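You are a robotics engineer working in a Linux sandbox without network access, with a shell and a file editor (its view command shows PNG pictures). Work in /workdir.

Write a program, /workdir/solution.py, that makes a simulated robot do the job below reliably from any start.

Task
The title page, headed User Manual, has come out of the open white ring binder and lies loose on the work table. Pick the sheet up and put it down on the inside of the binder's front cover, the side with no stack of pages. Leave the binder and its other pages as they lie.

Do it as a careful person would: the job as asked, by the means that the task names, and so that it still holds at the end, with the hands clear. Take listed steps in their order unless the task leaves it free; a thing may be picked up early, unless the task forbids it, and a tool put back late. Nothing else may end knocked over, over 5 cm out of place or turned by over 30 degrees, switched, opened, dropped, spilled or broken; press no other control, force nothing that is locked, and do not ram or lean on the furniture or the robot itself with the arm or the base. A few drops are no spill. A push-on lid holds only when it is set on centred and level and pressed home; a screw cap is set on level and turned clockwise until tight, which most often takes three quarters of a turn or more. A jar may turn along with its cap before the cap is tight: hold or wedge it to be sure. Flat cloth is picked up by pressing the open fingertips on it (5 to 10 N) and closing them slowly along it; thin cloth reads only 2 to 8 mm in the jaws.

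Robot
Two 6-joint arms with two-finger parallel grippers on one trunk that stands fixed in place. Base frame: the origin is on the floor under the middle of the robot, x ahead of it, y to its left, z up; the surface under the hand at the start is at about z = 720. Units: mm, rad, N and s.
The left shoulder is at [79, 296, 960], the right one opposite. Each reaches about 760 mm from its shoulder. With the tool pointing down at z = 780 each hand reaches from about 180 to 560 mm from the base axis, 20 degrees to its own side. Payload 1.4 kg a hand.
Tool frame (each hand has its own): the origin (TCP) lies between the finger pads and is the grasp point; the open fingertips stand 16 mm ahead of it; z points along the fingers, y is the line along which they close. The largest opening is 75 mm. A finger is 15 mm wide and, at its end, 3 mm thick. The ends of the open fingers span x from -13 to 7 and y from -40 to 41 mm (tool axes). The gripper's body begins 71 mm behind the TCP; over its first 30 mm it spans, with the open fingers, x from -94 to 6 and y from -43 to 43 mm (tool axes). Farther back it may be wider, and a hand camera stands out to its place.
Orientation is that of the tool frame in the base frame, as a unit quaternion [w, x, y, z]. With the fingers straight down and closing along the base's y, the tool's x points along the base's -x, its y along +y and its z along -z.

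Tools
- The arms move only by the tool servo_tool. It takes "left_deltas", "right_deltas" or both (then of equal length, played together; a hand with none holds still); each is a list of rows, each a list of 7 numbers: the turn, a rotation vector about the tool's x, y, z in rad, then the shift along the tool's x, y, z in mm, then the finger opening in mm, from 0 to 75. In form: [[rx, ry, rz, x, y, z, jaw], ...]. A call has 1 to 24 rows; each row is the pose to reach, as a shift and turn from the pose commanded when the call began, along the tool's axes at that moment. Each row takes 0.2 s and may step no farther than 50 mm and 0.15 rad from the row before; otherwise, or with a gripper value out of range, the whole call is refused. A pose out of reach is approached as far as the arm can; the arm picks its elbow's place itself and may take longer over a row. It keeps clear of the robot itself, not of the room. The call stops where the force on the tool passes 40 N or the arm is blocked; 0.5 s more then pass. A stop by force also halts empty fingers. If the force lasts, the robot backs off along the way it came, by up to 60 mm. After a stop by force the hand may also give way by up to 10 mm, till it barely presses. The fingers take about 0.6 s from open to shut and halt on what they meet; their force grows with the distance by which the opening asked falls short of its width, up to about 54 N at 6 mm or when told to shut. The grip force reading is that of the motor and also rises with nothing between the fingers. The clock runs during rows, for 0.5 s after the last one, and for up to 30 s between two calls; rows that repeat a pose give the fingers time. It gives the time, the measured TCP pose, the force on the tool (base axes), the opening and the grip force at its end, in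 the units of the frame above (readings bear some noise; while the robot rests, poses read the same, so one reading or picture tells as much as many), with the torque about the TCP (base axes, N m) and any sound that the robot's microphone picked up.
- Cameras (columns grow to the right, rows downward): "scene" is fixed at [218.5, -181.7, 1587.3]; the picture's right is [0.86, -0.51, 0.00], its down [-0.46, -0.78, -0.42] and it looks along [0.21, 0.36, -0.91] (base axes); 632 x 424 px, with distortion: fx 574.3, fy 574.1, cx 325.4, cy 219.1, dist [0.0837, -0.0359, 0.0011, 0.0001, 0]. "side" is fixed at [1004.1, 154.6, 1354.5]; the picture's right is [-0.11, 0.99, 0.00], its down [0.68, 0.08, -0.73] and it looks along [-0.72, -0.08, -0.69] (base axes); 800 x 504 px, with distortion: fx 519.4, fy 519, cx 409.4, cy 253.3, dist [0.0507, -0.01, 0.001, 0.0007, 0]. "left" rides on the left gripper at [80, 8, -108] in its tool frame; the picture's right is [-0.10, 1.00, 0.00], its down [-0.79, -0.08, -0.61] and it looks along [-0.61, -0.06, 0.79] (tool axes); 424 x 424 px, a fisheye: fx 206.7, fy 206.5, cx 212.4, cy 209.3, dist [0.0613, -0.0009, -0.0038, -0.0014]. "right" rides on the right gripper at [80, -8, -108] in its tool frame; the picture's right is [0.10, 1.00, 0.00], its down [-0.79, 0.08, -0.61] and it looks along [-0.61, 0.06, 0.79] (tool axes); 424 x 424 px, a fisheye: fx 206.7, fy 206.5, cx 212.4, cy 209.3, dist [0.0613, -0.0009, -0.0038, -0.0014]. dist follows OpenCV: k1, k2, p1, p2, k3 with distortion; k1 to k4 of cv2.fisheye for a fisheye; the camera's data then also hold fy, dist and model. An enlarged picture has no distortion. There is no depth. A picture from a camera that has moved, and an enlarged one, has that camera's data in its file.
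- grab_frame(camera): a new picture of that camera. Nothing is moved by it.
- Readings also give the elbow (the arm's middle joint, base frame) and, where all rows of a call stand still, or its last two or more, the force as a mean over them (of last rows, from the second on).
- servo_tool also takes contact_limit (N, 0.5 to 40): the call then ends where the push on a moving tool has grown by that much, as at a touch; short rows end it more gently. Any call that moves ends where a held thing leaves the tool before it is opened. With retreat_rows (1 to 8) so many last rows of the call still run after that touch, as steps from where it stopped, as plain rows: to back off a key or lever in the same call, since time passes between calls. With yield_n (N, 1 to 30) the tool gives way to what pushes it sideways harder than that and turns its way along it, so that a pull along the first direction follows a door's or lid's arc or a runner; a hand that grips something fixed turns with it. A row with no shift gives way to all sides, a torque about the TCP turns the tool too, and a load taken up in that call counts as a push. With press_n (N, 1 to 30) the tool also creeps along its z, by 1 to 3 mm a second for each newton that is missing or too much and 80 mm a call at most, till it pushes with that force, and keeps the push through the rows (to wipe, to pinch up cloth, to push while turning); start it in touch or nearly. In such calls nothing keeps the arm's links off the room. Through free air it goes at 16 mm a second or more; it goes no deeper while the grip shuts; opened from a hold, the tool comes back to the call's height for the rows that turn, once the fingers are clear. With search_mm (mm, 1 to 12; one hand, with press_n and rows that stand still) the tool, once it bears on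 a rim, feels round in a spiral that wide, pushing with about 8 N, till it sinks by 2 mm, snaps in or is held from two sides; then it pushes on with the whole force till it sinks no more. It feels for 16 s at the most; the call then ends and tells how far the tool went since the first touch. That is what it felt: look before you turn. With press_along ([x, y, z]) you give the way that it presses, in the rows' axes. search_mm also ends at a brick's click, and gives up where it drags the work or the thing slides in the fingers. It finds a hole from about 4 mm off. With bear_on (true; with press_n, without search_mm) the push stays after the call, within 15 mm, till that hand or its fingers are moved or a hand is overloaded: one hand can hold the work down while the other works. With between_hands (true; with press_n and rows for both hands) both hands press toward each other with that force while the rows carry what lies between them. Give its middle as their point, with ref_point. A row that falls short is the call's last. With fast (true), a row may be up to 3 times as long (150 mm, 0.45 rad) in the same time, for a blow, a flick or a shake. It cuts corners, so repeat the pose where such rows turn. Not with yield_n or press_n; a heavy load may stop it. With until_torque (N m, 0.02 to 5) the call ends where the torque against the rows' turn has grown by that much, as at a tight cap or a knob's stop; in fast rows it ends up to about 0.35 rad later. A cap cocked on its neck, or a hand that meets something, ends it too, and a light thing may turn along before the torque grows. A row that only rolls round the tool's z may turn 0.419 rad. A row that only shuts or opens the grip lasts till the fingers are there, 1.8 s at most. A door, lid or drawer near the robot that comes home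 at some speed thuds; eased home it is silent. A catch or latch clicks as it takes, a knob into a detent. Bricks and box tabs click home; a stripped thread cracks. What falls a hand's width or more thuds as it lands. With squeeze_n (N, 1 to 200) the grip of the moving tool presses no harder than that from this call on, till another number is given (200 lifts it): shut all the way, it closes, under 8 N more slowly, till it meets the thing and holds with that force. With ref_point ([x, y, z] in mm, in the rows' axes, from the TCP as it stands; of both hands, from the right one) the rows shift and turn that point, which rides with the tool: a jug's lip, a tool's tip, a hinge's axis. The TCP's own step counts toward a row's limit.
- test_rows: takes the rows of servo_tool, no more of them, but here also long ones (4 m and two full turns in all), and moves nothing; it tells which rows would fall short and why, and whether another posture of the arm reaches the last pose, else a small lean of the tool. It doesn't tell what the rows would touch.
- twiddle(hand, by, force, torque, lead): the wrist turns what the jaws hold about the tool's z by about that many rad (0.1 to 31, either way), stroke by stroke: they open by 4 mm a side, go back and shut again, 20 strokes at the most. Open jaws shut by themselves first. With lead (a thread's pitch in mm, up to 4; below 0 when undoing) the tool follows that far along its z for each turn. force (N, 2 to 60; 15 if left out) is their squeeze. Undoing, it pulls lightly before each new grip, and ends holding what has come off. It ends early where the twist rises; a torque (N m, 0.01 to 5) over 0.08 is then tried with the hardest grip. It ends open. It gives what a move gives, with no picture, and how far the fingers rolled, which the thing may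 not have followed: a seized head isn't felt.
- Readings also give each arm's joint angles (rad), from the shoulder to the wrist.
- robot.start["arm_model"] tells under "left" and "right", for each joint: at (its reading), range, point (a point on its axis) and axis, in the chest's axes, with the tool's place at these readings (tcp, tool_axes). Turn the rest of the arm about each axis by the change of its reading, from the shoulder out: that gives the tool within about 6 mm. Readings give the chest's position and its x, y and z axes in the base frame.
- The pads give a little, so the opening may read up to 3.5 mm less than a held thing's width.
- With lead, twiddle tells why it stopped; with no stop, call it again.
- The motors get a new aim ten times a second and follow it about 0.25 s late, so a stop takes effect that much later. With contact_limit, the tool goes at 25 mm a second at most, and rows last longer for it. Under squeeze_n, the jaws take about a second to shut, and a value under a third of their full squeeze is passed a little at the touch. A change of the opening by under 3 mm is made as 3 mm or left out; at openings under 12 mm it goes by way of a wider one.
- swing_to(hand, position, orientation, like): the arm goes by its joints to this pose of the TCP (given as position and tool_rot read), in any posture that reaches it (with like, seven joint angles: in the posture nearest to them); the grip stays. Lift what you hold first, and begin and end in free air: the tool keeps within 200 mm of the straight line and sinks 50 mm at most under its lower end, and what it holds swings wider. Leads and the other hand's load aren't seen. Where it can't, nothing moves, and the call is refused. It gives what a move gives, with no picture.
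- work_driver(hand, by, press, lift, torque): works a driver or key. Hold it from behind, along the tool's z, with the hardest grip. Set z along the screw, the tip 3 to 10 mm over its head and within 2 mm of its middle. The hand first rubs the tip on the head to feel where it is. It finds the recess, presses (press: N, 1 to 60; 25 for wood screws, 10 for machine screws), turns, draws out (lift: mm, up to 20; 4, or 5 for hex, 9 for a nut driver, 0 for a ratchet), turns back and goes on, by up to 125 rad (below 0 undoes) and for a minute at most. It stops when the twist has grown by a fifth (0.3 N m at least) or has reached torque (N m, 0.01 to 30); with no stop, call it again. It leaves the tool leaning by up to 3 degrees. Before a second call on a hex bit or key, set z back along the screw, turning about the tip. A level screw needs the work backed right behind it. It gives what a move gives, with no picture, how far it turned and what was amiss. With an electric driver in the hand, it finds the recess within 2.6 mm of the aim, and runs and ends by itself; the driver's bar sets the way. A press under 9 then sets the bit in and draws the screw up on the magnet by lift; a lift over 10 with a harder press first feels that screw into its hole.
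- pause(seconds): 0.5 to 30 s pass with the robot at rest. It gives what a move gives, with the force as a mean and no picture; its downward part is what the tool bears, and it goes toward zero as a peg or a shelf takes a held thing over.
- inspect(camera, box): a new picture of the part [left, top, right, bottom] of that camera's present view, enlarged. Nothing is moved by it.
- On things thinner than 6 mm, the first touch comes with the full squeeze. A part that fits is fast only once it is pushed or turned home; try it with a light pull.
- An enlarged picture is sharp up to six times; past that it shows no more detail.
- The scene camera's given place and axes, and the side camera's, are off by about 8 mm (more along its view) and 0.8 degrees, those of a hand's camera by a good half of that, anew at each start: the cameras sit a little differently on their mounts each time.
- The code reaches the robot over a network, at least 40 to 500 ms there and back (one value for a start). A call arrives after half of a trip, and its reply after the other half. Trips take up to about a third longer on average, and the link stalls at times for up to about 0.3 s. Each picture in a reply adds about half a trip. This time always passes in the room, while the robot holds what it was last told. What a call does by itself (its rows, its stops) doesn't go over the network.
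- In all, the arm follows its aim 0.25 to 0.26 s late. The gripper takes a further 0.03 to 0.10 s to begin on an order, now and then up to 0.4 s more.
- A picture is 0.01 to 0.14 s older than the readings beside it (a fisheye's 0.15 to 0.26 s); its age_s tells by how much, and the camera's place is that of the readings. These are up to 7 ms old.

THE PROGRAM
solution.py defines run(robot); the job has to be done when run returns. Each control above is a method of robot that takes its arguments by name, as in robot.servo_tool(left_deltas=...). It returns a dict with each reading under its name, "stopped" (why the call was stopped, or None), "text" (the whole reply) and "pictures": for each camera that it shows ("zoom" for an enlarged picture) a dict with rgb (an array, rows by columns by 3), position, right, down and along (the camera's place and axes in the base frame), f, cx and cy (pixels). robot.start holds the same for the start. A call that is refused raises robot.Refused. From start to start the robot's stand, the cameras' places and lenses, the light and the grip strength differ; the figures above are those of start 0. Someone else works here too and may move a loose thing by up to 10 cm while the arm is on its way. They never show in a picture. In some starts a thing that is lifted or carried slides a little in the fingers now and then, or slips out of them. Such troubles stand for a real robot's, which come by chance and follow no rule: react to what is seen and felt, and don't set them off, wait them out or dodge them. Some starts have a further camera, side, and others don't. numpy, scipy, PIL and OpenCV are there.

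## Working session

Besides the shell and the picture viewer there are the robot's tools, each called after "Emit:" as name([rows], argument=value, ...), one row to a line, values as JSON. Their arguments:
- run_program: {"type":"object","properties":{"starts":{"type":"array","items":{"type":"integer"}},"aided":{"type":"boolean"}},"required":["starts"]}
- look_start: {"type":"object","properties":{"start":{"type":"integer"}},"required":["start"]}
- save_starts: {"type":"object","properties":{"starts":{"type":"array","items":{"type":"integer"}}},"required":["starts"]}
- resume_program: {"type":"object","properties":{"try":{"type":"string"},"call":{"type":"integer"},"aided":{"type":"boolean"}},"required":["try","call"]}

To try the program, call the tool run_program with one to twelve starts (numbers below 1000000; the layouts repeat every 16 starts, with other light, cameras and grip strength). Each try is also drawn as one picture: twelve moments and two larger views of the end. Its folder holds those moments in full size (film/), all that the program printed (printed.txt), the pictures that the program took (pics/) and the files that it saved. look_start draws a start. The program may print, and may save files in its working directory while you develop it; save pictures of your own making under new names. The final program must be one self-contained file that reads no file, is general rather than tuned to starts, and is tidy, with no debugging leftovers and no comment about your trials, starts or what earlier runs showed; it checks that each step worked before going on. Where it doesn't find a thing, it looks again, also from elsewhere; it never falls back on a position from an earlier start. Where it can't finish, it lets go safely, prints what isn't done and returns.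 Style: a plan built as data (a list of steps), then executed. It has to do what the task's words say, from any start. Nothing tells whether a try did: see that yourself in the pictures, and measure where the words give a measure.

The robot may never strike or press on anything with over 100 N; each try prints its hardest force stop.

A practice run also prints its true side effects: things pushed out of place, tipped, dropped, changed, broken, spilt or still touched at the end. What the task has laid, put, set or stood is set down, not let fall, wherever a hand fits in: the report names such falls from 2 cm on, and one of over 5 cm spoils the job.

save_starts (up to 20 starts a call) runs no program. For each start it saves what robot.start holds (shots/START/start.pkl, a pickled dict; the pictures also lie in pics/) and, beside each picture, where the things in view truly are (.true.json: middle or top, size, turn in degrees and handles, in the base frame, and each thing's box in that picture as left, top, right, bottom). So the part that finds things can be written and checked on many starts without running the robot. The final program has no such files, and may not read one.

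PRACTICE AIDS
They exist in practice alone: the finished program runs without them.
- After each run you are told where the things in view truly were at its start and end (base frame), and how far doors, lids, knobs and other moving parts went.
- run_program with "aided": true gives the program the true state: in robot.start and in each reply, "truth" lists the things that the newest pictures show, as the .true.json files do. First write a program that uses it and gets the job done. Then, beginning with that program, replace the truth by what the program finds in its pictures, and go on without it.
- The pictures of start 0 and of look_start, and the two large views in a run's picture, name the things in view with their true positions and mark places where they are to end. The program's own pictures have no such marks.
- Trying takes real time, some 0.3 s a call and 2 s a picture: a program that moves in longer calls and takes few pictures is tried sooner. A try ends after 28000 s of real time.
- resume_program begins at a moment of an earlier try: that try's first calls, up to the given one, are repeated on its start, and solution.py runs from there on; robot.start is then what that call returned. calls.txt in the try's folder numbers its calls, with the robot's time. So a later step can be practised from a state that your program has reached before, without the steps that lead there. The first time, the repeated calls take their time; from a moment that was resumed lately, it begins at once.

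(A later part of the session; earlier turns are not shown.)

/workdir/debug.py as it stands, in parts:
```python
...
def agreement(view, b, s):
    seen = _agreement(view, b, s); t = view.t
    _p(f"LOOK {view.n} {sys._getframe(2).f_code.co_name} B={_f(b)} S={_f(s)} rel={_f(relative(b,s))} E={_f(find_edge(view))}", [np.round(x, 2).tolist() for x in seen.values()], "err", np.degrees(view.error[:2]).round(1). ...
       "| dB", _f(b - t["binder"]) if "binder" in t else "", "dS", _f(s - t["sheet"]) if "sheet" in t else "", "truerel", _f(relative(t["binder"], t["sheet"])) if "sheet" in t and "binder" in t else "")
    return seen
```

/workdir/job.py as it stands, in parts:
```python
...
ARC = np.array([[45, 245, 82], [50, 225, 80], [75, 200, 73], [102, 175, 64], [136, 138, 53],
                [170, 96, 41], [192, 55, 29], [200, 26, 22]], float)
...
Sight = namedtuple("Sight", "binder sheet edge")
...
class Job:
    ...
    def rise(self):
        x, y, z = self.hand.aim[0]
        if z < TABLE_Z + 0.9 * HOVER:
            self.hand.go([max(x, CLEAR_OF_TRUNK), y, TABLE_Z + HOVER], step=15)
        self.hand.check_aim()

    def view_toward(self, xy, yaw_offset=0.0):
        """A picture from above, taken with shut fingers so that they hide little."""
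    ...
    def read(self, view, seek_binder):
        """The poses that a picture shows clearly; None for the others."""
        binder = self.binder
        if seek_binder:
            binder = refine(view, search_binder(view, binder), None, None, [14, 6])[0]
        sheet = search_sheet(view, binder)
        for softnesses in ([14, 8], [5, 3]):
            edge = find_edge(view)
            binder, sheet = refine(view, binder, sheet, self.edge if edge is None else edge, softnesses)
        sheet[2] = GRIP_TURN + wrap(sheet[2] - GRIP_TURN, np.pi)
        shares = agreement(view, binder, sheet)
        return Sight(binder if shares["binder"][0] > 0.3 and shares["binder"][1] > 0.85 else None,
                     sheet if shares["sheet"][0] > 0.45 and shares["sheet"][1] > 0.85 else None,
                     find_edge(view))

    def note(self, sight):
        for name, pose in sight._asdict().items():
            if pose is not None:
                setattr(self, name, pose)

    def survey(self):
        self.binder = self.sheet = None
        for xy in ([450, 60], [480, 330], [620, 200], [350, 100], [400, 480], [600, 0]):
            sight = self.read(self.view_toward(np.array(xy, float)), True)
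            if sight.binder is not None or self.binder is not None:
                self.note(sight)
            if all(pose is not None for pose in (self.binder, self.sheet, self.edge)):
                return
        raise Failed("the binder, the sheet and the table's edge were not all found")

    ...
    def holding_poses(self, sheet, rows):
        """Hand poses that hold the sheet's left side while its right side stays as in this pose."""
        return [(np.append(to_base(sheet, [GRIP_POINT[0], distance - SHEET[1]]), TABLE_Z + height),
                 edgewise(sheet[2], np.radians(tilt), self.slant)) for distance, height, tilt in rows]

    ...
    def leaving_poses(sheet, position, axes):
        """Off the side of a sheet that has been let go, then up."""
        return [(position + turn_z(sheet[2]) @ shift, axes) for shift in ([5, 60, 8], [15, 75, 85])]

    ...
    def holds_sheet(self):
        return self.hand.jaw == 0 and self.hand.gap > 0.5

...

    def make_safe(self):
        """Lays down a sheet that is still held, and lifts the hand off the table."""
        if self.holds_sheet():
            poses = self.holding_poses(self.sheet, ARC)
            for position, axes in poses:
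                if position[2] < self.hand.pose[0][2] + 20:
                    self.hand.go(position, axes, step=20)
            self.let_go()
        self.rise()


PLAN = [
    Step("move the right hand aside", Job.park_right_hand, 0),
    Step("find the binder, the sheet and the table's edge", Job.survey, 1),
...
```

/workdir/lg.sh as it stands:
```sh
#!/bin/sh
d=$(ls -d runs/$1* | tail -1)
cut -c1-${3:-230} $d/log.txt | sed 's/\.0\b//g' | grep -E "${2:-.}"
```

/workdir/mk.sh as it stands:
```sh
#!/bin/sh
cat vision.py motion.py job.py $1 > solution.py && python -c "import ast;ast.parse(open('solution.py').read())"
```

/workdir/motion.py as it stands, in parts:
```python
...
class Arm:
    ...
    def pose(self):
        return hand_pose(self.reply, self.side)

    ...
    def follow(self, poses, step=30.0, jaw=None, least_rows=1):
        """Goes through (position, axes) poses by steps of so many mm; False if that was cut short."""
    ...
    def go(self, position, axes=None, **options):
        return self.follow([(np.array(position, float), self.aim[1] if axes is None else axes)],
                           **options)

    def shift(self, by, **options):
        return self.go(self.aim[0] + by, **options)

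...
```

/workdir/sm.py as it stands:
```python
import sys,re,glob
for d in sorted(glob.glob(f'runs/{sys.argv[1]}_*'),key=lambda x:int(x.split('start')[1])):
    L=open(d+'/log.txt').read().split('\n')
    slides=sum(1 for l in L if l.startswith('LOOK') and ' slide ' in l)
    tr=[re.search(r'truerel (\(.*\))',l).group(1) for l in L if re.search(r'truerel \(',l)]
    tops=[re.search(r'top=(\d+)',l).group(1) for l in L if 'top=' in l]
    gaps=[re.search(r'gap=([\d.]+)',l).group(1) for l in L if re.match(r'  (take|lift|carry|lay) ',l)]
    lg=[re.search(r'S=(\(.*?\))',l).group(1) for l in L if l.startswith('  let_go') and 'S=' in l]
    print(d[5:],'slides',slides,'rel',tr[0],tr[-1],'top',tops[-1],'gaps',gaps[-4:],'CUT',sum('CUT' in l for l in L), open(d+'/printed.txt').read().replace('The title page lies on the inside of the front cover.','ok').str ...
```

Emit:
run_program(starts=[13,15,16], aided=true)

```text
start 13: the program ran to its end; ended at 297 s after 151 calls; force stops 0; side effects: none; picture: runs/018_start13/film.png
truly, at the start (base frame, mm): user manual page middle [701.0, 218.0, 720.0], its own corners [[552.0, 303.0, 720.0], [574.0, 88.0, 720.0], [851.0, 117.0, 720.0], [829.0, 332.0, 720.0]], 100% lying open; open front cover of the binder top [338.0, 168.0, 723.0], turned 96.0 degrees; binder ring half middle [351.0, 33.0, 743.0], turned to -0.0 degrees (shut 0.0, open 20.0); binder ring half middle [349.0, 54.0, 743.0], turned to -0.0 degrees (shut 0.0, open 20.0); ring lever middle [204.0, 29.0, 731.0], turned to -0.0 degrees (shut 0.0, open 40.0); ring binder middle [350.0, 43.0, 724.0], turned 96.0 degrees; important information page middle [359.0, -58.0, 727.0], its own corners [[211.0, 29.0, 732.0], [231.0, -186.0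, 725.0], [508.0, -161.0, 725.0], [489.0, 54.0, 732.0]], 100% lying open; service record page middle [359.0, -57.0, 725.0], its own corners [[211.0, 29.0, 731.0], [231.0, -185.0, 724.0], [509.0, -160.0, 724.0], [489.0, 55.0, 730.0]], 100% lying open; setting up page middle [361.0, -58.0, 726.0], its own corners [[212.0, 28.0, 731.0], [233.0, -187.0, 725.0], [511.0, -159.0, 725.0], [490.0, 56.0, 731.0]], 100% lying open; daily checks page middle [360.0, -57.0, 726.0], its own corners [[212.0, 28.0, 731.0], [233.0, -186.0, 724.0], [510.0, -159.0, 724.0], [490.0, 55.0, 731.0]], 100% lying open; fault log page middle [359.0, -57.0, 725.0], its own corners [[211.0, 29.0, 729.0], [231.0, -185.0, 724.0], [509.0, -160.0, 724.0], [489.0, 55.0, 729.0]], 100% lying open; spare parts page middle [361.0, -57.0, 725.0], its own corners [[212.0, 28.0, 730.0], [234.0, -187.0, 724.0], [512.0, -158.0, 724.0], [490.0, 56.0, 730.0]], 100% lying open; binder back cover middle [364.0, -99.0, 721.0], turned to 0.0 degrees (shut 97.0, open 0.0); binder front cover middle [337.0, 186.0, 721.0], turned to 0.0 degrees (shut 97.0, open 0.0); ring lever middle [497.0, 58.0, 731.0], turned to -0.0 degrees (shut 0.0, open 40.0); ballpoint pen middle [638.0, -155.0, 725.0], turned 41.0 degrees
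truly, at the end (base frame, mm): user manual page middle [337.0, 186.0, 723.0], its own corners [[187.0, 269.0, 723.0], [211.0, 55.0, 723.0], [489.0, 86.0, 723.0], [464.0, 301.0, 723.0]], 100% lying open; open front cover of the binder top [338.0, 168.0, 723.0], turned 95.0 degrees; binder front cover middle [336.0, 186.0, 721.0], turned to 0.0 degrees (shut 97.0, open 0.0); binder ring half middle [349.0, 54.0, 743.0], turned to -0.0 degrees (shut 0.0, open 20.0); eraser middle [500.0, -500.0, 726.0], turned 90.0 degrees; binder ring half middle [351.0, 33.0, 743.0], turned to -0.0 degrees (shut 0.0, open 20.0); ring binder middle [350.0, 44.0, 724.0], turned 95.0 degrees; ring lever middle [497.0, 58.0, 731.0], turned to -0.0 degrees (shut 0.0, open 40.0); ring lever middle [203.0, 29.0, 731.0], turned to -0.0 degrees (shut 0.0, open 40.0); binder back cover middle [364.0, -99.0, 721.0], turned to 0.0 degrees (shut 97.0, open 0.0); important information page middle [359.0, -58.0, 727.0], its own corners [[211.0, 29.0, 732.0], [230.0, -186.0, 726.0], [508.0, -161.0, 725.0], [489.0, 54.0, 732.0]], 100% lying open; setting up page middle [361.0, -57.0, 726.0], its own corners [[212.0, 28.0, 731.0], [233.0, -187.0, 725.0], [511.0, -159.0, 725.0], [489.0, 56.0, 731.0]], 100% lying open; service record page middle [359.0, -57.0, 726.0], its own corners [[211.0, 30.0, 731.0], [231.0, -185.0, 724.0], [509.0, -160.0, 724.0], [489.0, 55.0, 730.0]], 100% lying open; fault log page middle [359.0, -57.0, 725.0], its own corners [[211.0, 30.0, 729.0], [231.0, -185.0, 724.0], [509.0, -160.0, 724.0], [489.0, 55.0, 729.0]], 100% lying open; spare parts page middle [361.0, -57.0, 725.0], its own corners [[212.0, 28.0, 730.0], [234.0, -186.0, 724.0], [512.0, -158.0, 724.0], [490.0, 57.0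, 730.0]], 100% lying open
truly, parts that move: binder ring half turns from 0 (shut) to 20 (open) degrees: -0 at the start, -0 to -0 on the way, -0 at the end; binder ring half turns from 0 (shut) to 20 (open) degrees: -0 at the start, -0 to -0 on the way, -0 at the end; ring lever turns from 0 (shut) to 40 (open) degrees: -0 at the start, -0 to -0 on the way, -0 at the end; binder back cover turns from 97 (shut) to 0 (open) degrees: 0 at the start, 0 to 0 on the way, 0 at the end; binder front cover turns from 97 (shut) to 0 (open) degrees: 0 at the start, 0 to 0 on the way, 0 at the end; ring lever turns from 0 (shut) to 40 (open) degrees: -0 at the start, -0 to -0 on the way, -0 at the end; ring lever turns from 0 (shut) to 40 (open) degrees: -0 at the start, -0 to -0 on the way, -0 at the end; pen button slides from 0 (shut) to 6 (open) mm: -0 at the start, -0 to -0 on the way, -0 at the end
Could not carry it over the front cover: dropped.
The title page lies on the inside of the front cover.

start 15: the program ran to its end; ended at 586 s after 346 calls; force stops 0; side effects: page was pushed out of place; page was pushed out of place; picture: runs/018_start15/film.png
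truly, at the start (base frame, mm): user manual page middle [751.0, 168.0, 720.0], its own corners [[602.0, 253.0, 720.0], [624.0, 38.0, 720.0], [901.0, 67.0, 720.0], [879.0, 282.0, 720.0]], 100% lying open; open front cover of the binder top [388.0, 118.0, 723.0], turned 96.0 degrees; ring lever middle [254.0, -21.0, 731.0], turned to -0.0 degrees (shut 0.0, open 40.0); binder ring half middle [401.0, -17.0, 743.0], turned to -0.0 degrees (shut 0.0, open 20.0); binder ring half middle [399.0, 4.0, 743.0], turned to -0.0 degrees (shut 0.0, open 20.0); binder front cover middle [387.0, 136.0, 721.0], turned to 0.0 degrees (shut 97.0, open 0.0); ring binder middle [400.0, -6.0, 724.0], turned 96.0 degrees; important information page middle [409.0, -108.0, 727.0], its own corners [[261.0, -21.0, 732.0], [281.0, -236.0, 725.0], [559.0, -211.0, 725.0], [539.0, 4.0, 732.0]], 100% lying open; service record page middle [409.0, -107.0, 725.0], its own corners [[262.0, -20.0, 731.0], [281.0, -235.0, 724.0], [559.0, -210.0, 724.0], [539.0, 5.0, 730.0]], 100% lying open; setting up page middle [411.0, -107.0, 726.0], its own corners [[262.0, -22.0, 731.0], [283.0, -237.0, 725.0], [561.0, -209.0, 725.0], [540.0, 6.0, 731.0]], 100% lying open; fault log page middle [410.0, -107.0, 725.0], its own corners [[261.0, -20.0, 729.0], [281.0, -235.0, 724.0], [559.0, -210.0, 724.0], [539.0, 5.0, 729.0]], 100% lying open; spare parts page middle [411.0, -107.0, 725.0], its own corners [[262.0, -22.0, 730.0], [284.0, -237.0, 724.0], [562.0, -208.0, 724.0], [540.0, 7.0, 730.0]], 100% lying open; binder back cover middle [414.0, -149.0, 721.0], turned to 0.0 degrees (shut 97.0, open 0.0); ring lever middle [547.0, 8.0, 731.0], turned to -0.0 degrees (shut 0.0, open 40.0)
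truly, at the end (base frame, mm): user manual page middle [534.0, 483.0, 717.0], its own corners [[365.0, 452.0, 720.0], [521.0, 303.0, 723.0], [714.0, 504.0, 720.0], [558.0, 644.0, 675.0]], 100% lying open; open front cover of the binder top [407.0, 194.0, 723.0], turned 99.0 degrees; binder front cover middle [404.0, 212.0, 721.0], turned to -0.0 degrees (shut 97.0, open 0.0); binder ring half middle [425.0, 81.0, 743.0], turned to -0.0 degrees (shut 0.0, open 20.0); binder ring half middle [428.0, 59.0, 743.0], turned to -0.0 degrees (shut 0.0, open 20.0); ring binder middle [426.0, 70.0, 724.0], turned 99.0 degrees; ring lever middle [281.0, 47.0, 731.0], turned to -0.0 degrees (shut 0.0, open 40.0); eraser middle [550.0, -550.0, 726.0], turned 90.0 degrees; ring lever middle [572.0, 93.0, 731.0], turned to -0.0 degrees (shut 0.0, open 40.0); important information page middle [457.0, -7.0, 756.0], its own corners [[292.0, 37.0, 731.0], [391.0, -148.0, 732.0], [609.0, -76.0, 806.0], [563.0, 93.0, 736.0]], 80% lying open
truly, parts that move: ring lever turns from 0 (shut) to 40 (open) degrees: -0 at the start, -0 to -0 on the way, -0 at the end; binder ring half turns from 0 (shut) to 20 (open) degrees: -0 at the start, -0 to -0 on the way, -0 at the end; binder ring half turns from 0 (shut) to 20 (open) degrees: -0 at the start, -0 to -0 on the way, -0 at the end; binder front cover turns from 97 (shut) to 0 (open) degrees: 0 at the start, 0 to 0 on the way, -0 at the end; binder back cover turns from 97 (shut) to 0 (open) degrees: 0 at the start, 0 to 0 on the way, 0 at the end; ring lever turns from 0 (shut) to 40 (open) degrees: -0 at the start, -0 to -0 on the way, -0 at the end; ring lever turns from 0 (shut) to 40 (open) degrees: -0 at the start, -0 to -0 on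 the way, -0 at the end; pen button slides from 0 (shut) to 6 (open) mm: -0 at the start, -0 to -0 on the way, -0 at the end
Could not carry it over the front cover: dropped.
Could not slide the sheet part way over the table's edge: the sheet did not come to lie over the table's edge.
Could not slide the sheet part way over the table's edge: the sheet did not come to lie over the table's edge.
Could not slide the sheet part way over the table's edge: the sheet did not come to lie over the table's edge.
Could not slide the sheet part way over the table's edge: the sheet did not come to lie over the table's edge.
Could not slide the sheet part way over the table's edge: the sheet did not come to lie over the table's edge.
Not done: slide the sheet part way over the table's edge; take the sheet by its faces; lift the sheet; carry it over the front cover; lay it down; let go of it; set it square on the cover.

start 16: the program ran to its end; ended at 186 s after 98 calls; force stops 0; side effects: none; picture: runs/018_start16/film.png
truly, at the start (base frame, mm): user manual page middle [701.0, 118.0, 720.0], its own corners [[552.0, 203.0, 720.0], [574.0, -12.0, 720.0], [851.0, 17.0, 720.0], [829.0, 232.0, 720.0]], 100% lying open; open front cover of the binder top [338.0, 68.0, 723.0], turned 96.0 degrees; binder ring half middle [351.0, -67.0, 743.0], turned to -0.0 degrees (shut 0.0, open 20.0); binder ring half middle [349.0, -46.0, 743.0], turned to -0.0 degrees (shut 0.0, open 20.0); important information page middle [359.0, -158.0, 727.0], its own corners [[211.0, -71.0, 732.0], [231.0, -286.0, 725.0], [508.0, -261.0, 725.0], [489.0, -46.0, 732.0]], 100% lying open; ring binder middle [350.0, -57.0, 724.0], turned 96.0 degrees; setting up page middle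 [361.0, -158.0, 726.0], its own corners [[212.0, -72.0, 731.0], [233.0, -287.0, 725.0], [511.0, -259.0, 725.0], [490.0, -44.0, 731.0]], 100% lying open; daily checks page middle [360.0, -157.0, 726.0], its own corners [[212.0, -72.0, 731.0], [233.0, -286.0, 724.0], [510.0, -259.0, 724.0], [490.0, -45.0, 731.0]], 100% lying open; service record page middle [359.0, -157.0, 725.0], its own corners [[211.0, -71.0, 731.0], [231.0, -285.0, 724.0], [509.0, -260.0, 724.0], [489.0, -45.0, 730.0]], 100% lying open; spare parts page middle [361.0, -157.0, 725.0], its own corners [[212.0, -72.0, 730.0], [234.0, -287.0, 724.0], [512.0, -258.0, 724.0], [490.0, -44.0, 730.0]], 100% lying open; fault log page middle [359.0, -157.0, 725.0], its own corners [[211.0, -71.0, 729.0], [231.0, -285.0, 724.0], [509.0, -260.0, 724.0], [489.0, -45.0, 729.0]], 100% lying open; binder back cover middle [364.0, -199.0, 721.0], turned to 0.0 degrees (shut 97.0, open 0.0); ring lever middle [204.0, -71.0, 731.0], turned to -0.0 degrees (shut 0.0, open 40.0); binder front cover middle [337.0, 86.0, 721.0], turned to 0.0 degrees (shut 97.0, open 0.0); ring lever middle [497.0, -42.0, 731.0], turned to -0.0 degrees (shut 0.0, open 40.0); ballpoint pen middle [638.0, -255.0, 725.0], turned 41.0 degrees
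truly, at the end (base frame, mm): user manual page middle [335.0, 89.0, 723.0], its own corners [[183.0, 170.0, 723.0], [212.0, -44.0, 723.0], [488.0, -7.0, 723.0], [459.0, 207.0, 723.0]], 100% lying open; open front cover of the binder top [338.0, 68.0, 723.0], turned 96.0 degrees; binder front cover middle [337.0, 86.0, 721.0], turned to 0.0 degrees (shut 97.0, open 0.0); binder back cover middle [364.0, -199.0, 721.0], turned to 0.0 degrees (shut 97.0, open 0.0); important information page middle [359.0, -158.0, 727.0], its own corners [[211.0, -71.0, 732.0], [231.0, -286.0, 726.0], [508.0, -261.0, 725.0], [489.0, -46.0, 732.0]], 100% lying open; setting up page middle [361.0, -158.0, 726.0], its own corners [[212.0, -72.0, 731.0], [233.0, -287.0, 725.0], [511.0, -259.0, 725.0], [490.0, -44.0, 732.0]], 100% lying open; service record page middle [359.0, -157.0, 726.0], its own corners [[211.0, -71.0, 731.0], [231.0, -285.0, 724.0], [509.0, -260.0, 724.0], [489.0, -45.0, 730.0]], 100% lying open; spare parts page middle [361.0, -157.0, 725.0], its own corners [[212.0, -72.0, 730.0], [234.0, -287.0, 724.0], [512.0, -258.0, 724.0], [490.0, -44.0, 730.0]], 100% lying open; eraser middle [500.0, -600.0, 726.0], turned 90.0 degrees; ring lever middle [204.0, -71.0, 731.0], turned to -0.0 degrees (shut 0.0, open 40.0); binder ring half middle [351.0, -67.0, 743.0], turned to -0.0 degrees (shut 0.0, open 20.0); binder ring half middle [349.0, -46.0, 743.0], turned to -0.0 degrees (shut 0.0, open 20.0)
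truly, parts that move: binder ring half turns from 0 (shut) to 20 (open) degrees: -0 at the start, -0 to -0 on the way, -0 at the end; binder ring half turns from 0 (shut) to 20 (open) degrees: -0 at the start, -0 to -0 on the way, -0 at the end; binder back cover turns from 97 (shut) to 0 (open) degrees: 0 at the start, 0 to 0 on the way, 0 at the end; ring lever turns from 0 (shut) to 40 (open) degrees: -0 at the start, -0 to -0 on the way, -0 at the end; binder front cover turns from 97 (shut) to 0 (open) degrees: 0 at the start, 0 to 0 on the way, 0 at the end; ring lever turns from 0 (shut) to 40 (open) degrees: -0 at the start, -0 to -0 on the way, -0 at the end; ring lever turns from 0 (shut) to 40 (open) degrees: -0 at the start, -0 to -0 on the way, -0 at the end; pen button slides from 0 (shut) to 6 (open) mm: -0 at the start, -0 to -0 on the way, -0 at the end
Could not lift the sheet: dropped.
The title page lies on the inside of the front cover.
```

```bash
cd /workdir && ./lg.sh 018_start15 . 170 | sed -n '/_drop/,$p' | grep -v 'view_toward\|rise' | head -34; ./lg.sh 018_start15 LOOK 150 | tail -12
```

```text
  _drop t=96.3 aim=[407, 84, 965] off=[1, 0, 3] F=[-2, 1, -1] gap=20.5 S=(394 124 3.3) z=[860, 723, 723, 869] top=869 open=0.78   
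  _drop t=97.9 aim=[407, 84, 965] off=[1, 0, 3] F=[-2, 1, -1] gap=20.5 S=(393 130 4.9) z=[723, 723, 723, 723] top=728 open=1   
  _drop t=100.3 aim=[407, 84, 965] off=[1, 0, 3] F=[-1, 2, 0] gap=0 S=(393 130 4.9) z=[723, 723, 723, 723] top=728 open=1   
LOOK 10 survey B=(545 -67 231.9) S=(436 13 61.3) rel=(5 -135 9.4) E=None [[0.23, 0.63], [0.66, 0.89]] err [-23.3, 52.6] -308.2 | dB (145 -61 226.3) dS (43 -118 56.3) true
LOOK 11 survey B=(419 -8 186.8) S=(433 -129 6.8) rel=(1 122 -0) E=(625 544 1.4) [[0.61, 0.98], [0.46, 1]] err [1.7, -0.8] 12.2 | dB (19 -2 181.2) dS (40 -260 1.9) tru
LOOK 12 look_at_sheet B=(400 12 185.6) S=(411 -104 6.5) rel=(1 117 0.9) E=None [[0.52, 0.98], [0.88, 1]] err [4.7, -1.7] -2.1 | dB (0 18 180) dS (18 -235 1.6) truerel
  slide t=121.3 aim=[389, -158, 838] off=[0, 2, 4] F=[-5, 10, 0] gap=0 S=(393 130 4.9) z=[723, 723, 723, 723] top=728 open=1   
LOOK 13 slide B=(394 -8 186.6) S=(406 -123 6) rel=(1 115 -0.7) E=None [[0.37, 0.98], [0.84, 1]] err [2.4, -1.6] -6.5 | dB (-6 -2 181) dS (14 -253 1) truerel (6 13
  press t=125.1 aim=[388, -160, 763] off=[3, -2, 11] F=[-1, 2, 2] gap=0 S=(393 130 4.9) z=[723, 723, 723, 723] top=728 open=1   
  press t=127.1 aim=[386, -156, 726] off=[3, -5, 20] F=[-1, 3, 6] gap=0 S=(393 130 4.9) z=[723, 723, 723, 723] top=728 open=1   
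  press t=127.9 aim=[386, -156, 732] off=[4, -5, 15] F=[3, -6, 4] gap=0 S=(393 130 4.9) z=[723, 723, 723, 723] top=728 open=1   
  slide t=130.9 aim=[427, -55, 732] off=[2, -23, 14] F=[-0, -4, 3] gap=0 S=(393 130 4.9) z=[723, 723, 723, 723] top=728 open=1   
  slide t=131.7 aim=[427, -55, 732] off=[2, -23, 14] F=[2, -4, 3] gap=0 S=(393 130 4.9) z=[723, 723, 723, 723] top=728 open=1   
  slide t=133.7 aim=[427, -55, 763] off=[-3, -1, -9] F=[0, -1, -2] gap=0 S=(393 130 4.9) z=[723, 723, 723, 723] top=728 open=1   
LOOK 14 look_at_sheet B=(412 40 186.7) S=(428 -95 7.1) rel=(0 136 0.4) E=None [[0.63, 0.88], [0.73, 0.99]] err [5.2, -3.9] -7.6 | dB (12 46 181.1) dS (35 -226 2.2) truere
  slide t=141.8 aim=[388, -158, 838] off=[-1, 1, 7] F=[-7, 14, -1] gap=0 S=(393 130 4.9) z=[723, 723, 723, 723] top=728 open=1   
LOOK 15 slide B=(382 181 183.4) S=(421 -120 7.1) rel=(-21 303 3.7) E=None [[0.04, 0.88], [0.76, 0.98]] err [2.6, -5.9] -22.8 | dB (-18 187 177.8) dS (28 -250 2.2) truerel
  press t=145.4 aim=[389, -159, 763] off=[2, -3, 11] F=[0, -1, 1] gap=0 S=(393 130 4.9) z=[723, 723, 723, 723] top=728 open=1   
  press t=147.4 aim=[387, -155, 726] off=[2, -5, 21] F=[-1, 1, 6] gap=0 S=(393 130 4.9) z=[723, 723, 723, 723] top=728 open=1   
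  press t=148.2 aim=[387, -155, 733] off=[2, -5, 15] F=[-1, 1, 4] gap=0 S=(393 130 4.9) z=[723, 723, 723, 723] top=728 open=1   
  slide t=151.8 aim=[438, -28, 733] off=[1, -24, 13] F=[1, -4, 3] gap=0 S=(393 130 4.9) z=[723, 723, 723, 723] top=728 open=1   
  slide t=152.7 aim=[438, -28, 733] off=[1, -24, 13] F=[1, -6, 2] gap=0 S=(393 131 4.8) z=[723, 723, 723, 723] top=728 open=1   
  slide t=154.5 aim=[438, -28, 763] off=[-4, -6, -6] F=[3, -3, -3] gap=0 S=(393 131 4.8) z=[723, 723, 723, 723] top=728 open=1   
LOOK 16 look_at_sheet B=(420 -33 187.7) S=(386 -122 96.3) rel=(46 84 88.6) E=None [[0.69, 0.81], [0.79, 0.99]] err [0, -2.8] 10.1 | dB (19 -27 182.1) dS (-7 -253 91.5) 
  slide t=162.3 aim=[392, -155, 838] off=[1, 0, 2] F=[-4, 6, -1] gap=0 S=(393 131 4.8) z=[723, 723, 723, 723] top=728 open=1   
LOOK 17 slide B=(357 66 193.2) S=(387 -64 13.3) rel=(1 133 0.1) E=None [[0.31, 0.92], [0.72, 0.87]] err [17, 7.5] -38.3 | dB (-44 72 187.6) dS (-6 -194 8.5) truerel (5 
LOOK 18 look_at_sheet B=(391 65 186.6) S=(411 -80 9.1) rel=(-3 146 2.5) E=None [[0.56, 0.91], [0.8, 0.94]] err [9.4, 0.2] -14.8 | dB (-10 71 181) dS (18 -211 4.3) truer
  slide t=170 aim=[375, -151, 838] off=[0, 1, 5] F=[3, -3, 1] gap=0 S=(393 131 4.8) z=[723, 723, 723, 723] top=728 open=1   
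LOOK 19 slide B=(357 69 192.8) S=(386 -61 13.1) rel=(0 133 0.3) E=None [[0.32, 0.94], [0.74, 0.89]] err [17.6, 7.5] -34.9 | dB (-44 75 187.2) dS (-7 -191 8.3) truerel (5 
LOOK 20 look_at_sheet B=(392 65 186.8) S=(411 -80 8.8) rel=(-2 146 2) E=None [[0.57, 0.9], [0.79, 0.94]] err [9.4, 0.1] -14.9 | dB (-9 71 181.2) dS (18 -211 4) truere
  slide t=177.8 aim=[375, -151, 838] off=[1, 2, 6] F=[-8, 11, -1] gap=0 S=(393 131 4.8) z=[723, 723, 723, 723] top=728 open=1   
LOOK 21 slide B=(358 68 192.8) S=(387 -61 13) rel=(0 133 0.3) E=None [[0.31, 0.94], [0.73, 0.89]] err [17.1, 7.3] -35.4 | dB (-43 74 187.2) dS (-6 -192 8.2) truerel (5 
LOOK 22 look_at_sheet B=(390 61 186.9) S=(409 -83 8.9) rel=(-2 145 2.1) E=None [[0.55, 0.92], [0.8, 0.94]] err [8.8, 0.5] -13.8 | dB (-11 67 181.3) dS (17 -213 4.1) truer
  slide t=185.1 aim=[361, -155, 838] off=[0, 2, 7] F=[-7, 11, -1] gap=0 S=(393 131 4.8) z=[723, 723, 723, 723] top=728 open=1   
LOOK 88 look_at_sheet B=(392 115 13.6) S=(490 531 47.8) rel=(193 382 34.2) E=(294 600 -3) [[0.44, 0.96], [0.81, 0.99]] err [11.8, 11.6] 20.2 | dB (-
LOOK 89 slide B=(431 81 9.9) S=(536 490 47.9) rel=(174 385 38) E=(502 534 -3.9) [[0.08, 0.99], [0.83, 0.95]] err [2.1, 2.5] 5.4 | dB  dS (-4 14 2.4)
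LOOK 90 look_at_sheet B=(392 115 13.8) S=(490 530 47.8) rel=(195 380 34) E=(293 599 -2) [[0.45, 0.96], [0.81, 0.99]] err [11.5, 11.5] 19.9 | dB (-
LOOK 91 slide B=(433 81 10.8) S=(534 491 48) rel=(176 384 37.2) E=(488 536 -5) [[0.09, 0.99], [0.83, 0.95]] err [2.6, 3] 7.5 | dB  dS (-6 15 2.5
LOOK 92 look_at_sheet B=(390 117 13.6) S=(489 533 47.7) rel=(194 381 34.1) E=(292 604 -2.7) [[0.45, 0.96], [0.8, 0.99]] err [12.2, 12] 20.9 | dB (-3
LOOK 93 slide B=(431 80 9.8) S=(535 490 47.9) rel=(172 386 38.1) E=None [[0.08, 1], [0.83, 0.95]] err [2.3, 2.8] 6.7 | dB  dS (-5 14 2.4) truerel 
LOOK 94 look_at_sheet B=(390 120 13.4) S=(488 537 47.8) rel=(192 382 34.4) E=(289 607 -2.4) [[0.43, 0.96], [0.81, 0.99]] err [13, 12.1] 20.6 | dB (-
LOOK 95 slide B=(431 81 9.9) S=(535 490 48.1) rel=(173 386 38.2) E=(518 535 -2.8) [[0.08, 0.99], [0.84, 0.95]] err [2.2, 2.7] 6.4 | dB  dS (-4 15 2.6)
LOOK 96 look_at_sheet B=(392 116 13.3) S=(491 533 47.7) rel=(192 382 34.4) E=(294 603 -3) [[0.43, 0.96], [0.81, 0.99]] err [12.3, 11.5] 20.3 | dB (-
LOOK 97 slide B=(433 80 10.5) S=(536 489 47.9) rel=(175 384 37.5) E=(471 536 -3.9) [[0.08, 1], [0.83, 0.95]] err [2.1, 2.5] 5.5 | dB  dS (-4 14 2.4)
LOOK 98 look_at_sheet B=(393 114 13.7) S=(491 529 47.7) rel=(194 381 33.9) E=(294 599 -2.8) [[0.45, 0.96], [0.81, 0.99]] err [11.5, 11.6] 20.7 | dB (-
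LOOK 99 slide B=(436 80 11.3) S=(534 491 48.2) rel=(177 383 37) E=None [[0.08, 1], [0.83, 0.95]] err [2.5, 2.9] 7.1 | dB  dS (-5 15 2.7) truerel 
```

View /workdir/runs/018_start15/film.png

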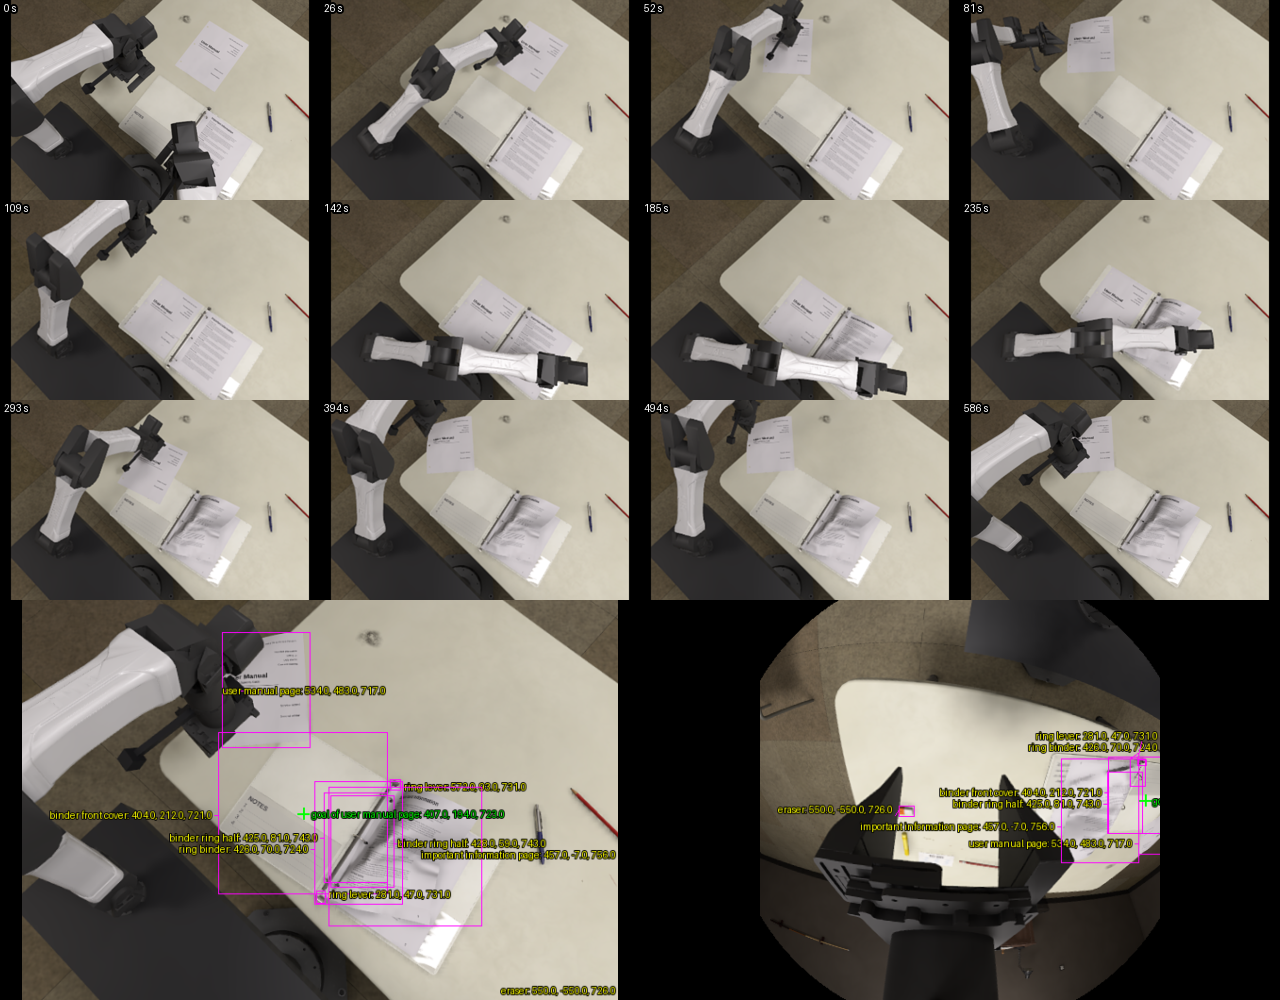

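```bash
cd /workdir && python - <<'E'
s=open('job.py').read()
def rep(a,b):
    global s
    assert s.count(a)==1,(s.count(a),a)
    s=s.replace(a,b)
rep('''        shares = agreement(view, binder, sheet)
''','''        shares = agreement(view, binder, sheet)
        if np.linalg.norm(view.error[:2]) > np.radians(9) or abs(view.error[2]) > 25:
            return Sight(None, None, None)
''')
rep('''        self.binder = self.sheet = None
        for xy in ([450, 60], [480, 330], [620, 200], [350, 100], [400, 480], [600, 0]):
            sight = self.read(self.view_toward(np.array(xy, float)), True)
            if sight.binder is not None or self.binder is not None:
                self.note(sight)
            if all(pose is not None for pose in (self.binder, self.sheet, self.edge)):
                return
''','''        binder_seen, self.sheet = False, None
        for xy in ([450, 60], [480, 330], [620, 200], [350, 100], [400, 480], [600, 0]):
            sight = self.read(self.view_toward(np.array(xy, float)), True)
            binder_seen |= sight.binder is not None
            if binder_seen:
                self.note(sight)
                if self.sheet is not None and self.edge is not None:
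                    return
''')
a=s.index('    def make_safe(');b=s.index('PLAN = [')
s=s[:a]+'''    def make_safe(self):
        """Lays down a sheet that is still held, and lifts the hand off the table."""
        hand = self.hand
        if self.holds_sheet():
            for position, axes in self.holding_poses(self.sheet, ARC):
                if position[2] < hand.pose[0][2] + 20:
                    hand.go(position, axes, step=20)
            hand.shift(np.zeros(3), jaw=16, least_rows=4)
            hand.follow(self.leaving_poses(self.sheet, *hand.aim), step=10)
        self.rise()


'''+s[b:]
open('job.py','w').write(s)
E
./mk.sh "debug.py drop.py"; grep -h LOOK runs/01[456]*/log.txt | python -c "
import sys,re,numpy as np
E=np.array([[float(x) for x in re.search(r'err \[(.*), (.*)\] (\S+) \|',l).groups()] for l in sys.stdin])
print(len(E),np.percentile(np.hypot(E[:,0],E[:,1]),[50,90,99,100]),np.percentile(abs(E[:,2]),[50,90,99,100]))"
```

```text
245 [ 2.18403297  3.72102131  4.93048757 10.26157883] [ 4.2    9.14  11.468 24.   ]
```

Emit:
run_program(starts=[15,19], aided=true)

```text
start 15: the program ran to its end; ended at 284 s after 158 calls; force stops 0; side effects: none; picture: runs/019_start15/film.png
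truly, at the start (base frame, mm): user manual page middle [751.0, 168.0, 720.0], its own corners [[602.0, 253.0, 720.0], [624.0, 38.0, 720.0], [901.0, 67.0, 720.0], [879.0, 282.0, 720.0]], 100% lying open; open front cover of the binder top [388.0, 118.0, 723.0], turned 96.0 degrees; ring lever middle [254.0, -21.0, 731.0], turned to -0.0 degrees (shut 0.0, open 40.0); binder ring half middle [401.0, -17.0, 743.0], turned to -0.0 degrees (shut 0.0, open 20.0); binder ring half middle [399.0, 4.0, 743.0], turned to -0.0 degrees (shut 0.0, open 20.0); binder front cover middle [387.0, 136.0, 721.0], turned to 0.0 degrees (shut 97.0, open 0.0); ring binder middle [400.0, -6.0, 724.0], turned 96.0 degrees; important information page middle [409.0, -108.0, 727.0], its own corners [[261.0, -21.0, 732.0], [281.0, -236.0, 725.0], [559.0, -211.0, 725.0], [539.0, 4.0, 732.0]], 100% lying open; service record page middle [409.0, -107.0, 725.0], its own corners [[262.0, -20.0, 731.0], [281.0, -235.0, 724.0], [559.0, -210.0, 724.0], [539.0, 5.0, 730.0]], 100% lying open; setting up page middle [411.0, -107.0, 726.0], its own corners [[262.0, -22.0, 731.0], [283.0, -237.0, 725.0], [561.0, -209.0, 725.0], [540.0, 6.0, 731.0]], 100% lying open; fault log page middle [410.0, -107.0, 725.0], its own corners [[261.0, -20.0, 729.0], [281.0, -235.0, 724.0], [559.0, -210.0, 724.0], [539.0, 5.0, 729.0]], 100% lying open; spare parts page middle [411.0, -107.0, 725.0], its own corners [[262.0, -22.0, 730.0], [284.0, -237.0, 724.0], [562.0, -208.0, 724.0], [540.0, 7.0, 730.0]], 100% lying open; binder back cover middle [414.0, -149.0, 721.0], turned to 0.0 degrees (shut 97.0, open 0.0); ring lever middle [547.0, 8.0, 731.0], turned to -0.0 degrees (shut 0.0, open 40.0)
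truly, at the end (base frame, mm): user manual page middle [390.0, 130.0, 724.0], its own corners [[261.0, 17.0, 723.0], [240.0, 232.0, 724.0], [517.0, 259.0, 724.0], [538.0, 44.0, 724.0]], 100% lying open; open front cover of the binder top [390.0, 124.0, 723.0], turned 95.0 degrees; binder front cover middle [389.0, 143.0, 721.0], turned to 0.0 degrees (shut 97.0, open 0.0); binder ring half middle [400.0, 11.0, 743.0], turned to -0.0 degrees (shut 0.0, open 20.0); eraser middle [550.0, -550.0, 726.0], turned 90.0 degrees; binder ring half middle [402.0, -11.0, 743.0], turned to -0.0 degrees (shut 0.0, open 20.0); ring binder middle [401.0, 0.0, 724.0], turned 95.0 degrees; binder back cover middle [413.0, -143.0, 721.0], turned to 0.0 degrees (shut 97.0, open 0.0); ring lever middle [254.0, -13.0, 731.0], turned to -0.0 degrees (shut 0.0, open 40.0); important information page middle [408.0, -101.0, 727.0], its own corners [[262.0, -12.0, 731.0], [278.0, -228.0, 726.0], [556.0, -206.0, 725.0], [540.0, 9.0, 731.0]], 100% lying open; setting up page middle [410.0, -101.0, 726.0], its own corners [[262.0, -14.0, 730.0], [281.0, -229.0, 725.0], [559.0, -204.0, 725.0], [540.0, 11.0, 731.0]], 100% lying open; service record page middle [409.0, -101.0, 725.0], its own corners [[262.0, -12.0, 730.0], [278.0, -227.0, 724.0], [557.0, -205.0, 724.0], [540.0, 10.0, 730.0]], 100% lying open; spare parts page middle [410.0, -101.0, 725.0], its own corners [[262.0, -14.0, 729.0], [282.0, -228.0, 724.0], [560.0, -203.0, 724.0], [540.0, 12.0, 730.0]], 100% lying open
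truly, parts that move: ring lever turns from 0 (shut) to 40 (open) degrees: -0 at the start, -0 to -0 on the way, -0 at the end; binder ring half turns from 0 (shut) to 20 (open) degrees: -0 at the start, -0 to -0 on the way, -0 at the end; binder ring half turns from 0 (shut) to 20 (open) degrees: -0 at the start, -0 to -0 on the way, -0 at the end; binder front cover turns from 97 (shut) to 0 (open) degrees: 0 at the start, 0 to 0 on the way, 0 at the end; binder back cover turns from 97 (shut) to 0 (open) degrees: 0 at the start, 0 to 0 on the way, 0 at the end; ring lever turns from 0 (shut) to 40 (open) degrees: -0 at the start, -0 to -0 on the way, -0 at the end; ring lever turns from 0 (shut) to 40 (open) degrees: -0 at the start, -0 to -0 on the way, -0 at the end; pen button slides from 0 (shut) to 6 (open) mm: -0 at the start, -0 to -0 on the way, -0 at the end
Could not carry it over the front cover: dropped.
The title page lies on the inside of the front cover.

start 19: the program ran to its end; ended at 263 s after 148 calls; force stops 0; side effects: none; picture: runs/019_start19/film.png
truly, at the start (base frame, mm): user manual page middle [751.0, 168.0, 720.0], its own corners [[602.0, 253.0, 720.0], [624.0, 38.0, 720.0], [901.0, 67.0, 720.0], [879.0, 282.0, 720.0]], 100% lying open; open front cover of the binder top [388.0, 118.0, 723.0], turned 96.0 degrees; ring lever middle [254.0, -21.0, 731.0], turned to -0.0 degrees (shut 0.0, open 40.0); binder ring half middle [401.0, -17.0, 743.0], turned to -0.0 degrees (shut 0.0, open 20.0); binder ring half middle [399.0, 4.0, 743.0], turned to -0.0 degrees (shut 0.0, open 20.0); ring binder middle [400.0, -6.0, 724.0], turned 96.0 degrees; important information page middle [409.0, -108.0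, 727.0], its own corners [[261.0, -21.0, 732.0], [281.0, -236.0, 725.0], [559.0, -211.0, 725.0], [539.0, 4.0, 732.0]], 100% lying open; service record page middle [409.0, -107.0, 725.0], its own corners [[262.0, -20.0, 731.0], [281.0, -235.0, 724.0], [559.0, -210.0, 724.0], [539.0, 5.0, 730.0]], 100% lying open; setting up page middle [411.0, -107.0, 726.0], its own corners [[262.0, -22.0, 731.0], [283.0, -237.0, 725.0], [561.0, -209.0, 725.0], [540.0, 6.0, 731.0]], 100% lying open; fault log page middle [410.0, -107.0, 725.0], its own corners [[261.0, -20.0, 729.0], [281.0, -235.0, 724.0], [559.0, -210.0, 724.0], [539.0, 5.0, 729.0]], 100% lying open; spare parts page middle [411.0, -107.0, 725.0], its own corners [[262.0, -22.0, 730.0], [284.0, -237.0, 724.0], [562.0, -208.0, 724.0], [540.0, 7.0, 730.0]], 100% lying open; binder back cover middle [414.0, -149.0, 721.0], turned to 0.0 degrees (shut 97.0, open 0.0); binder front cover middle [387.0, 136.0, 721.0], turned to 0.0 degrees (shut 97.0, open 0.0); ring lever middle [547.0, 8.0, 731.0], turned to -0.0 degrees (shut 0.0, open 40.0)
truly, at the end (base frame, mm): user manual page middle [387.0, 136.0, 724.0], its own corners [[237.0, 220.0, 723.0], [262.0, 5.0, 723.0], [539.0, 37.0, 723.0], [514.0, 252.0, 723.0]], 100% lying open; open front cover of the binder top [389.0, 118.0, 723.0], turned 96.0 degrees; binder front cover middle [387.0, 136.0, 721.0], turned to 0.0 degrees (shut 97.0, open 0.0); binder ring half middle [400.0, 5.0, 743.0], turned to -0.0 degrees (shut 0.0, open 20.0); binder back cover middle [414.0, -149.0, 721.0], turned to 0.0 degrees (shut 97.0, open 0.0); eraser middle [550.0, -550.0, 726.0], turned 90.0 degrees; binder ring half middle [402.0, -17.0, 743.0], turned to -0.0 degrees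 (shut 0.0, open 20.0); ring binder middle [401.0, -6.0, 724.0], turned 96.0 degrees; important information page middle [409.0, -107.0, 727.0], its own corners [[262.0, -20.0, 731.0], [281.0, -235.0, 726.0], [559.0, -210.0, 725.0], [540.0, 5.0, 731.0]], 100% lying open; setting up page middle [411.0, -107.0, 726.0], its own corners [[262.0, -21.0, 731.0], [284.0, -236.0, 725.0], [561.0, -208.0, 725.0], [540.0, 6.0, 731.0]], 100% lying open; service record page middle [410.0, -107.0, 725.0], its own corners [[262.0, -20.0, 730.0], [281.0, -235.0, 724.0], [559.0, -210.0, 724.0], [539.0, 5.0, 730.0]], 100% lying open; spare parts page middle [411.0, -106.0, 725.0], its own corners [[262.0, -21.0, 729.0], [284.0, -236.0, 724.0], [562.0, -207.0, 724.0], [540.0, 7.0, 730.0]], 100% lying open; ring lever middle [254.0, -20.0, 731.0], turned to -0.0 degrees (shut 0.0, open 40.0)
truly, parts that move: ring lever turns from 0 (shut) to 40 (open) degrees: -0 at the start, -0 to -0 on the way, -0 at the end; binder ring half turns from 0 (shut) to 20 (open) degrees: -0 at the start, -0 to -0 on the way, -0 at the end; binder ring half turns from 0 (shut) to 20 (open) degrees: -0 at the start, -0 to -0 on the way, -0 at the end; binder back cover turns from 97 (shut) to 0 (open) degrees: 0 at the start, 0 to 0 on the way, 0 at the end; binder front cover turns from 97 (shut) to 0 (open) degrees: 0 at the start, 0 to 0 on the way, 0 at the end; ring lever turns from 0 (shut) to 40 (open) degrees: -0 at the start, -0 to -0 on the way, -0 at the end; ring lever turns from 0 (shut) to 40 (open) degrees: -0 at the start, -0 to -0 on the way, -0 at the end; pen button slides from 0 (shut) to 6 (open) mm: -0 at the start, -0 to -0 on the way, -0 at the end
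Could not carry it over the front cover: dropped.
The title page lies on the inside of the front cover.
```

```bash
cd /workdir && python sm.py 019; ./lg.sh 019_start15 'LOOK|trim|_drop' 200 | sed -n '/_drop/,$p' | sed 's/E=.*err/err/' | cut -c1-170
```

```text
019_start15 slides 7 rel (366 131 0.4) (-1 139 1.0) top 728 gaps ['1.4', '1.4', '1.4', '1.4'] CUT 0 Could not carry it over the front cover: dropped. | ok
019_start19 slides 6 rel (366 131 0.4) (0 135 1.0) top 729 gaps ['1.7', '1.7', '1.7', '1.7'] CUT 0 Could not carry it over the front cover: dropped. | ok
  _drop t=98.4 aim=[406, 84, 965] off=[2, 0, 5] F=[0, -1, 2] gap=19.8 S=(404 4 7.6) z=[779, 728, 723, 766] top=779 open=1   
  _drop t=100 aim=[406, 84, 965] off=[2, 0, 5] F=[1, -1, 1] gap=19.8 S=(403 14 4.7) z=[774, 725, 723, 764] top=774 open=1   
  _drop t=102.2 aim=[406, 84, 965] off=[2, 1, 4] F=[0, 1, 2] gap=0 S=(403 14 4.7) z=[774, 725, 723, 764] top=774 open=1   
LOOK 10 survey B=(393 -28 8) S=(396 1 5.8) rel=(7 27 -2.2) err [-0.2, 0.1] -10.6 | dB (-7 -22 2.4) dS (-7 -13 1.1) truerel (5 20 -0.9)
LOOK 11 look_at_sheet B=(359 5 8.2) S=(356 21 5.8) rel=(-1 16 -2.4) err [5.2, 7.8] -7 | dB (-41 11 2.6) dS (-47 7 1.1) truerel (5 20 -0.9)
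LOOK 12 look_at_sheet B=(386 -4 7.6) S=(386 14 6.3) rel=(3 18 -1.3) err [3, 2] -2.7 | dB (-14 2 2) dS (-17 -0 1.5) truerel (5 20 -0.9)
LOOK 13 slide B=(393 -6 7.4) S=(396 11 6.6) rel=(4 16 -0.8) err [3, 1.9] 1.6 | dB (-7 0 1.8) dS (-7 -3 1.9) truerel (5 20 -0.9)
LOOK 14 look_at_sheet B=(406 -3 6.6) S=(476 182 12.4) rel=(91 176 5.8) err [1.7, -0.1] 2 | dB (5 -3 2) dS (-0 -0 1.4) truerel (89 176 6.4)
LOOK 15 slide B=(401 -7 6.4) S=(472 182 12.3) rel=(92 180 5.9) err [2.3, -0.4] 1.4 | dB (-0 -7 1.8) dS (-4 -1 1.3) truerel (89 176 6.4)
LOOK 16 look_at_sheet B=(410 1 6.6) S=(604 279 -8.3) rel=(225 254 -14.9) err [1.4, 0.8] 2.1 | dB (9 1 2) dS (1 7 1.9) truerel (224 255 -14.8)
LOOK 17 slide B=(408 -3 5.7) S=(606 272 -9.2) rel=(224 253 -14.9) err [1.8, 1] 1.6 | dB (7 -3 1.1) dS (2 -1 1.1) truerel (224 255 -14.8)
LOOK 18 look_at_sheet B=(410 1 6.4) S=(587 418 44.7) rel=(222 395 38.3) err [1.1, 1.2] 1.9 | dB  dS (-2 5 1.3) truerel 
LOOK 19 slide B=(414 -0 6.5) S=(591 416 44.2) rel=(223 394 37.8) err [1.3, 1.5] 1.4 | dB  dS (1 3 0.9) truerel 
LOOK 20 look_at_sheet B=(411 3 6.2) S=(539 480 46) rel=(178 460 39.8) err [0.9, 1] 1.9 | dB  dS (-1 5 1.4) truerel 
LOOK 21 look_at_cover B=(404 -5 6.6) S=(528 477 46.4) rel=(179 464 39.8) err [2, -0.7] -0.1 | dB (3 -5 2) dS (-12 2 1.8) truerel (177 462 40)
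LOOK 22 look_at_sheet B=(412 4 6.4) S=(537 481 46.2) rel=(178 461 39.7) err [0.9, 1.4] 3 | dB  dS (-3 6 1.5) truerel 
LOOK 23 look_at_cover B=(404 -4 6.5) S=(384 148 6.1) rel=(-2 153 -0.5) err [2.1, -0.7] 1 | dB (3 -4 1.9) dS (-1 -3 1.5) truerel (-4 151 -0.1)
LOOK 24 slide B=(401 -5 6.4) S=(382 146 6.2) rel=(-2 153 -0.2) err [2.2, 0.6] -0 | dB (0 -5 1.8) dS (-3 -4 1.6) truerel (-4 151 -0.1)
  trim t=272.2 aim=[386, 127, 732] off=[1, 5, 9] F=[-3, 3, 5] gap=0 S=(391 137 5.6) z=[723, 724, 724, 724] top=728 open=1   
  trim t=273.1 aim=[384, 135, 732] off=[4, -1, 9] F=[-0, -1, 6] gap=0 S=(391 137 5.6) z=[723, 724, 724, 724] top=728 open=1   
LOOK 25 look_at_cover B=(404 -4 6.5) S=(389 136 7) rel=(0 141 0.6) err [2.1, -1] 0.1 | dB (3 -4 1.9) dS (-0 -2 1.5) truerel (-1 139 1)
```

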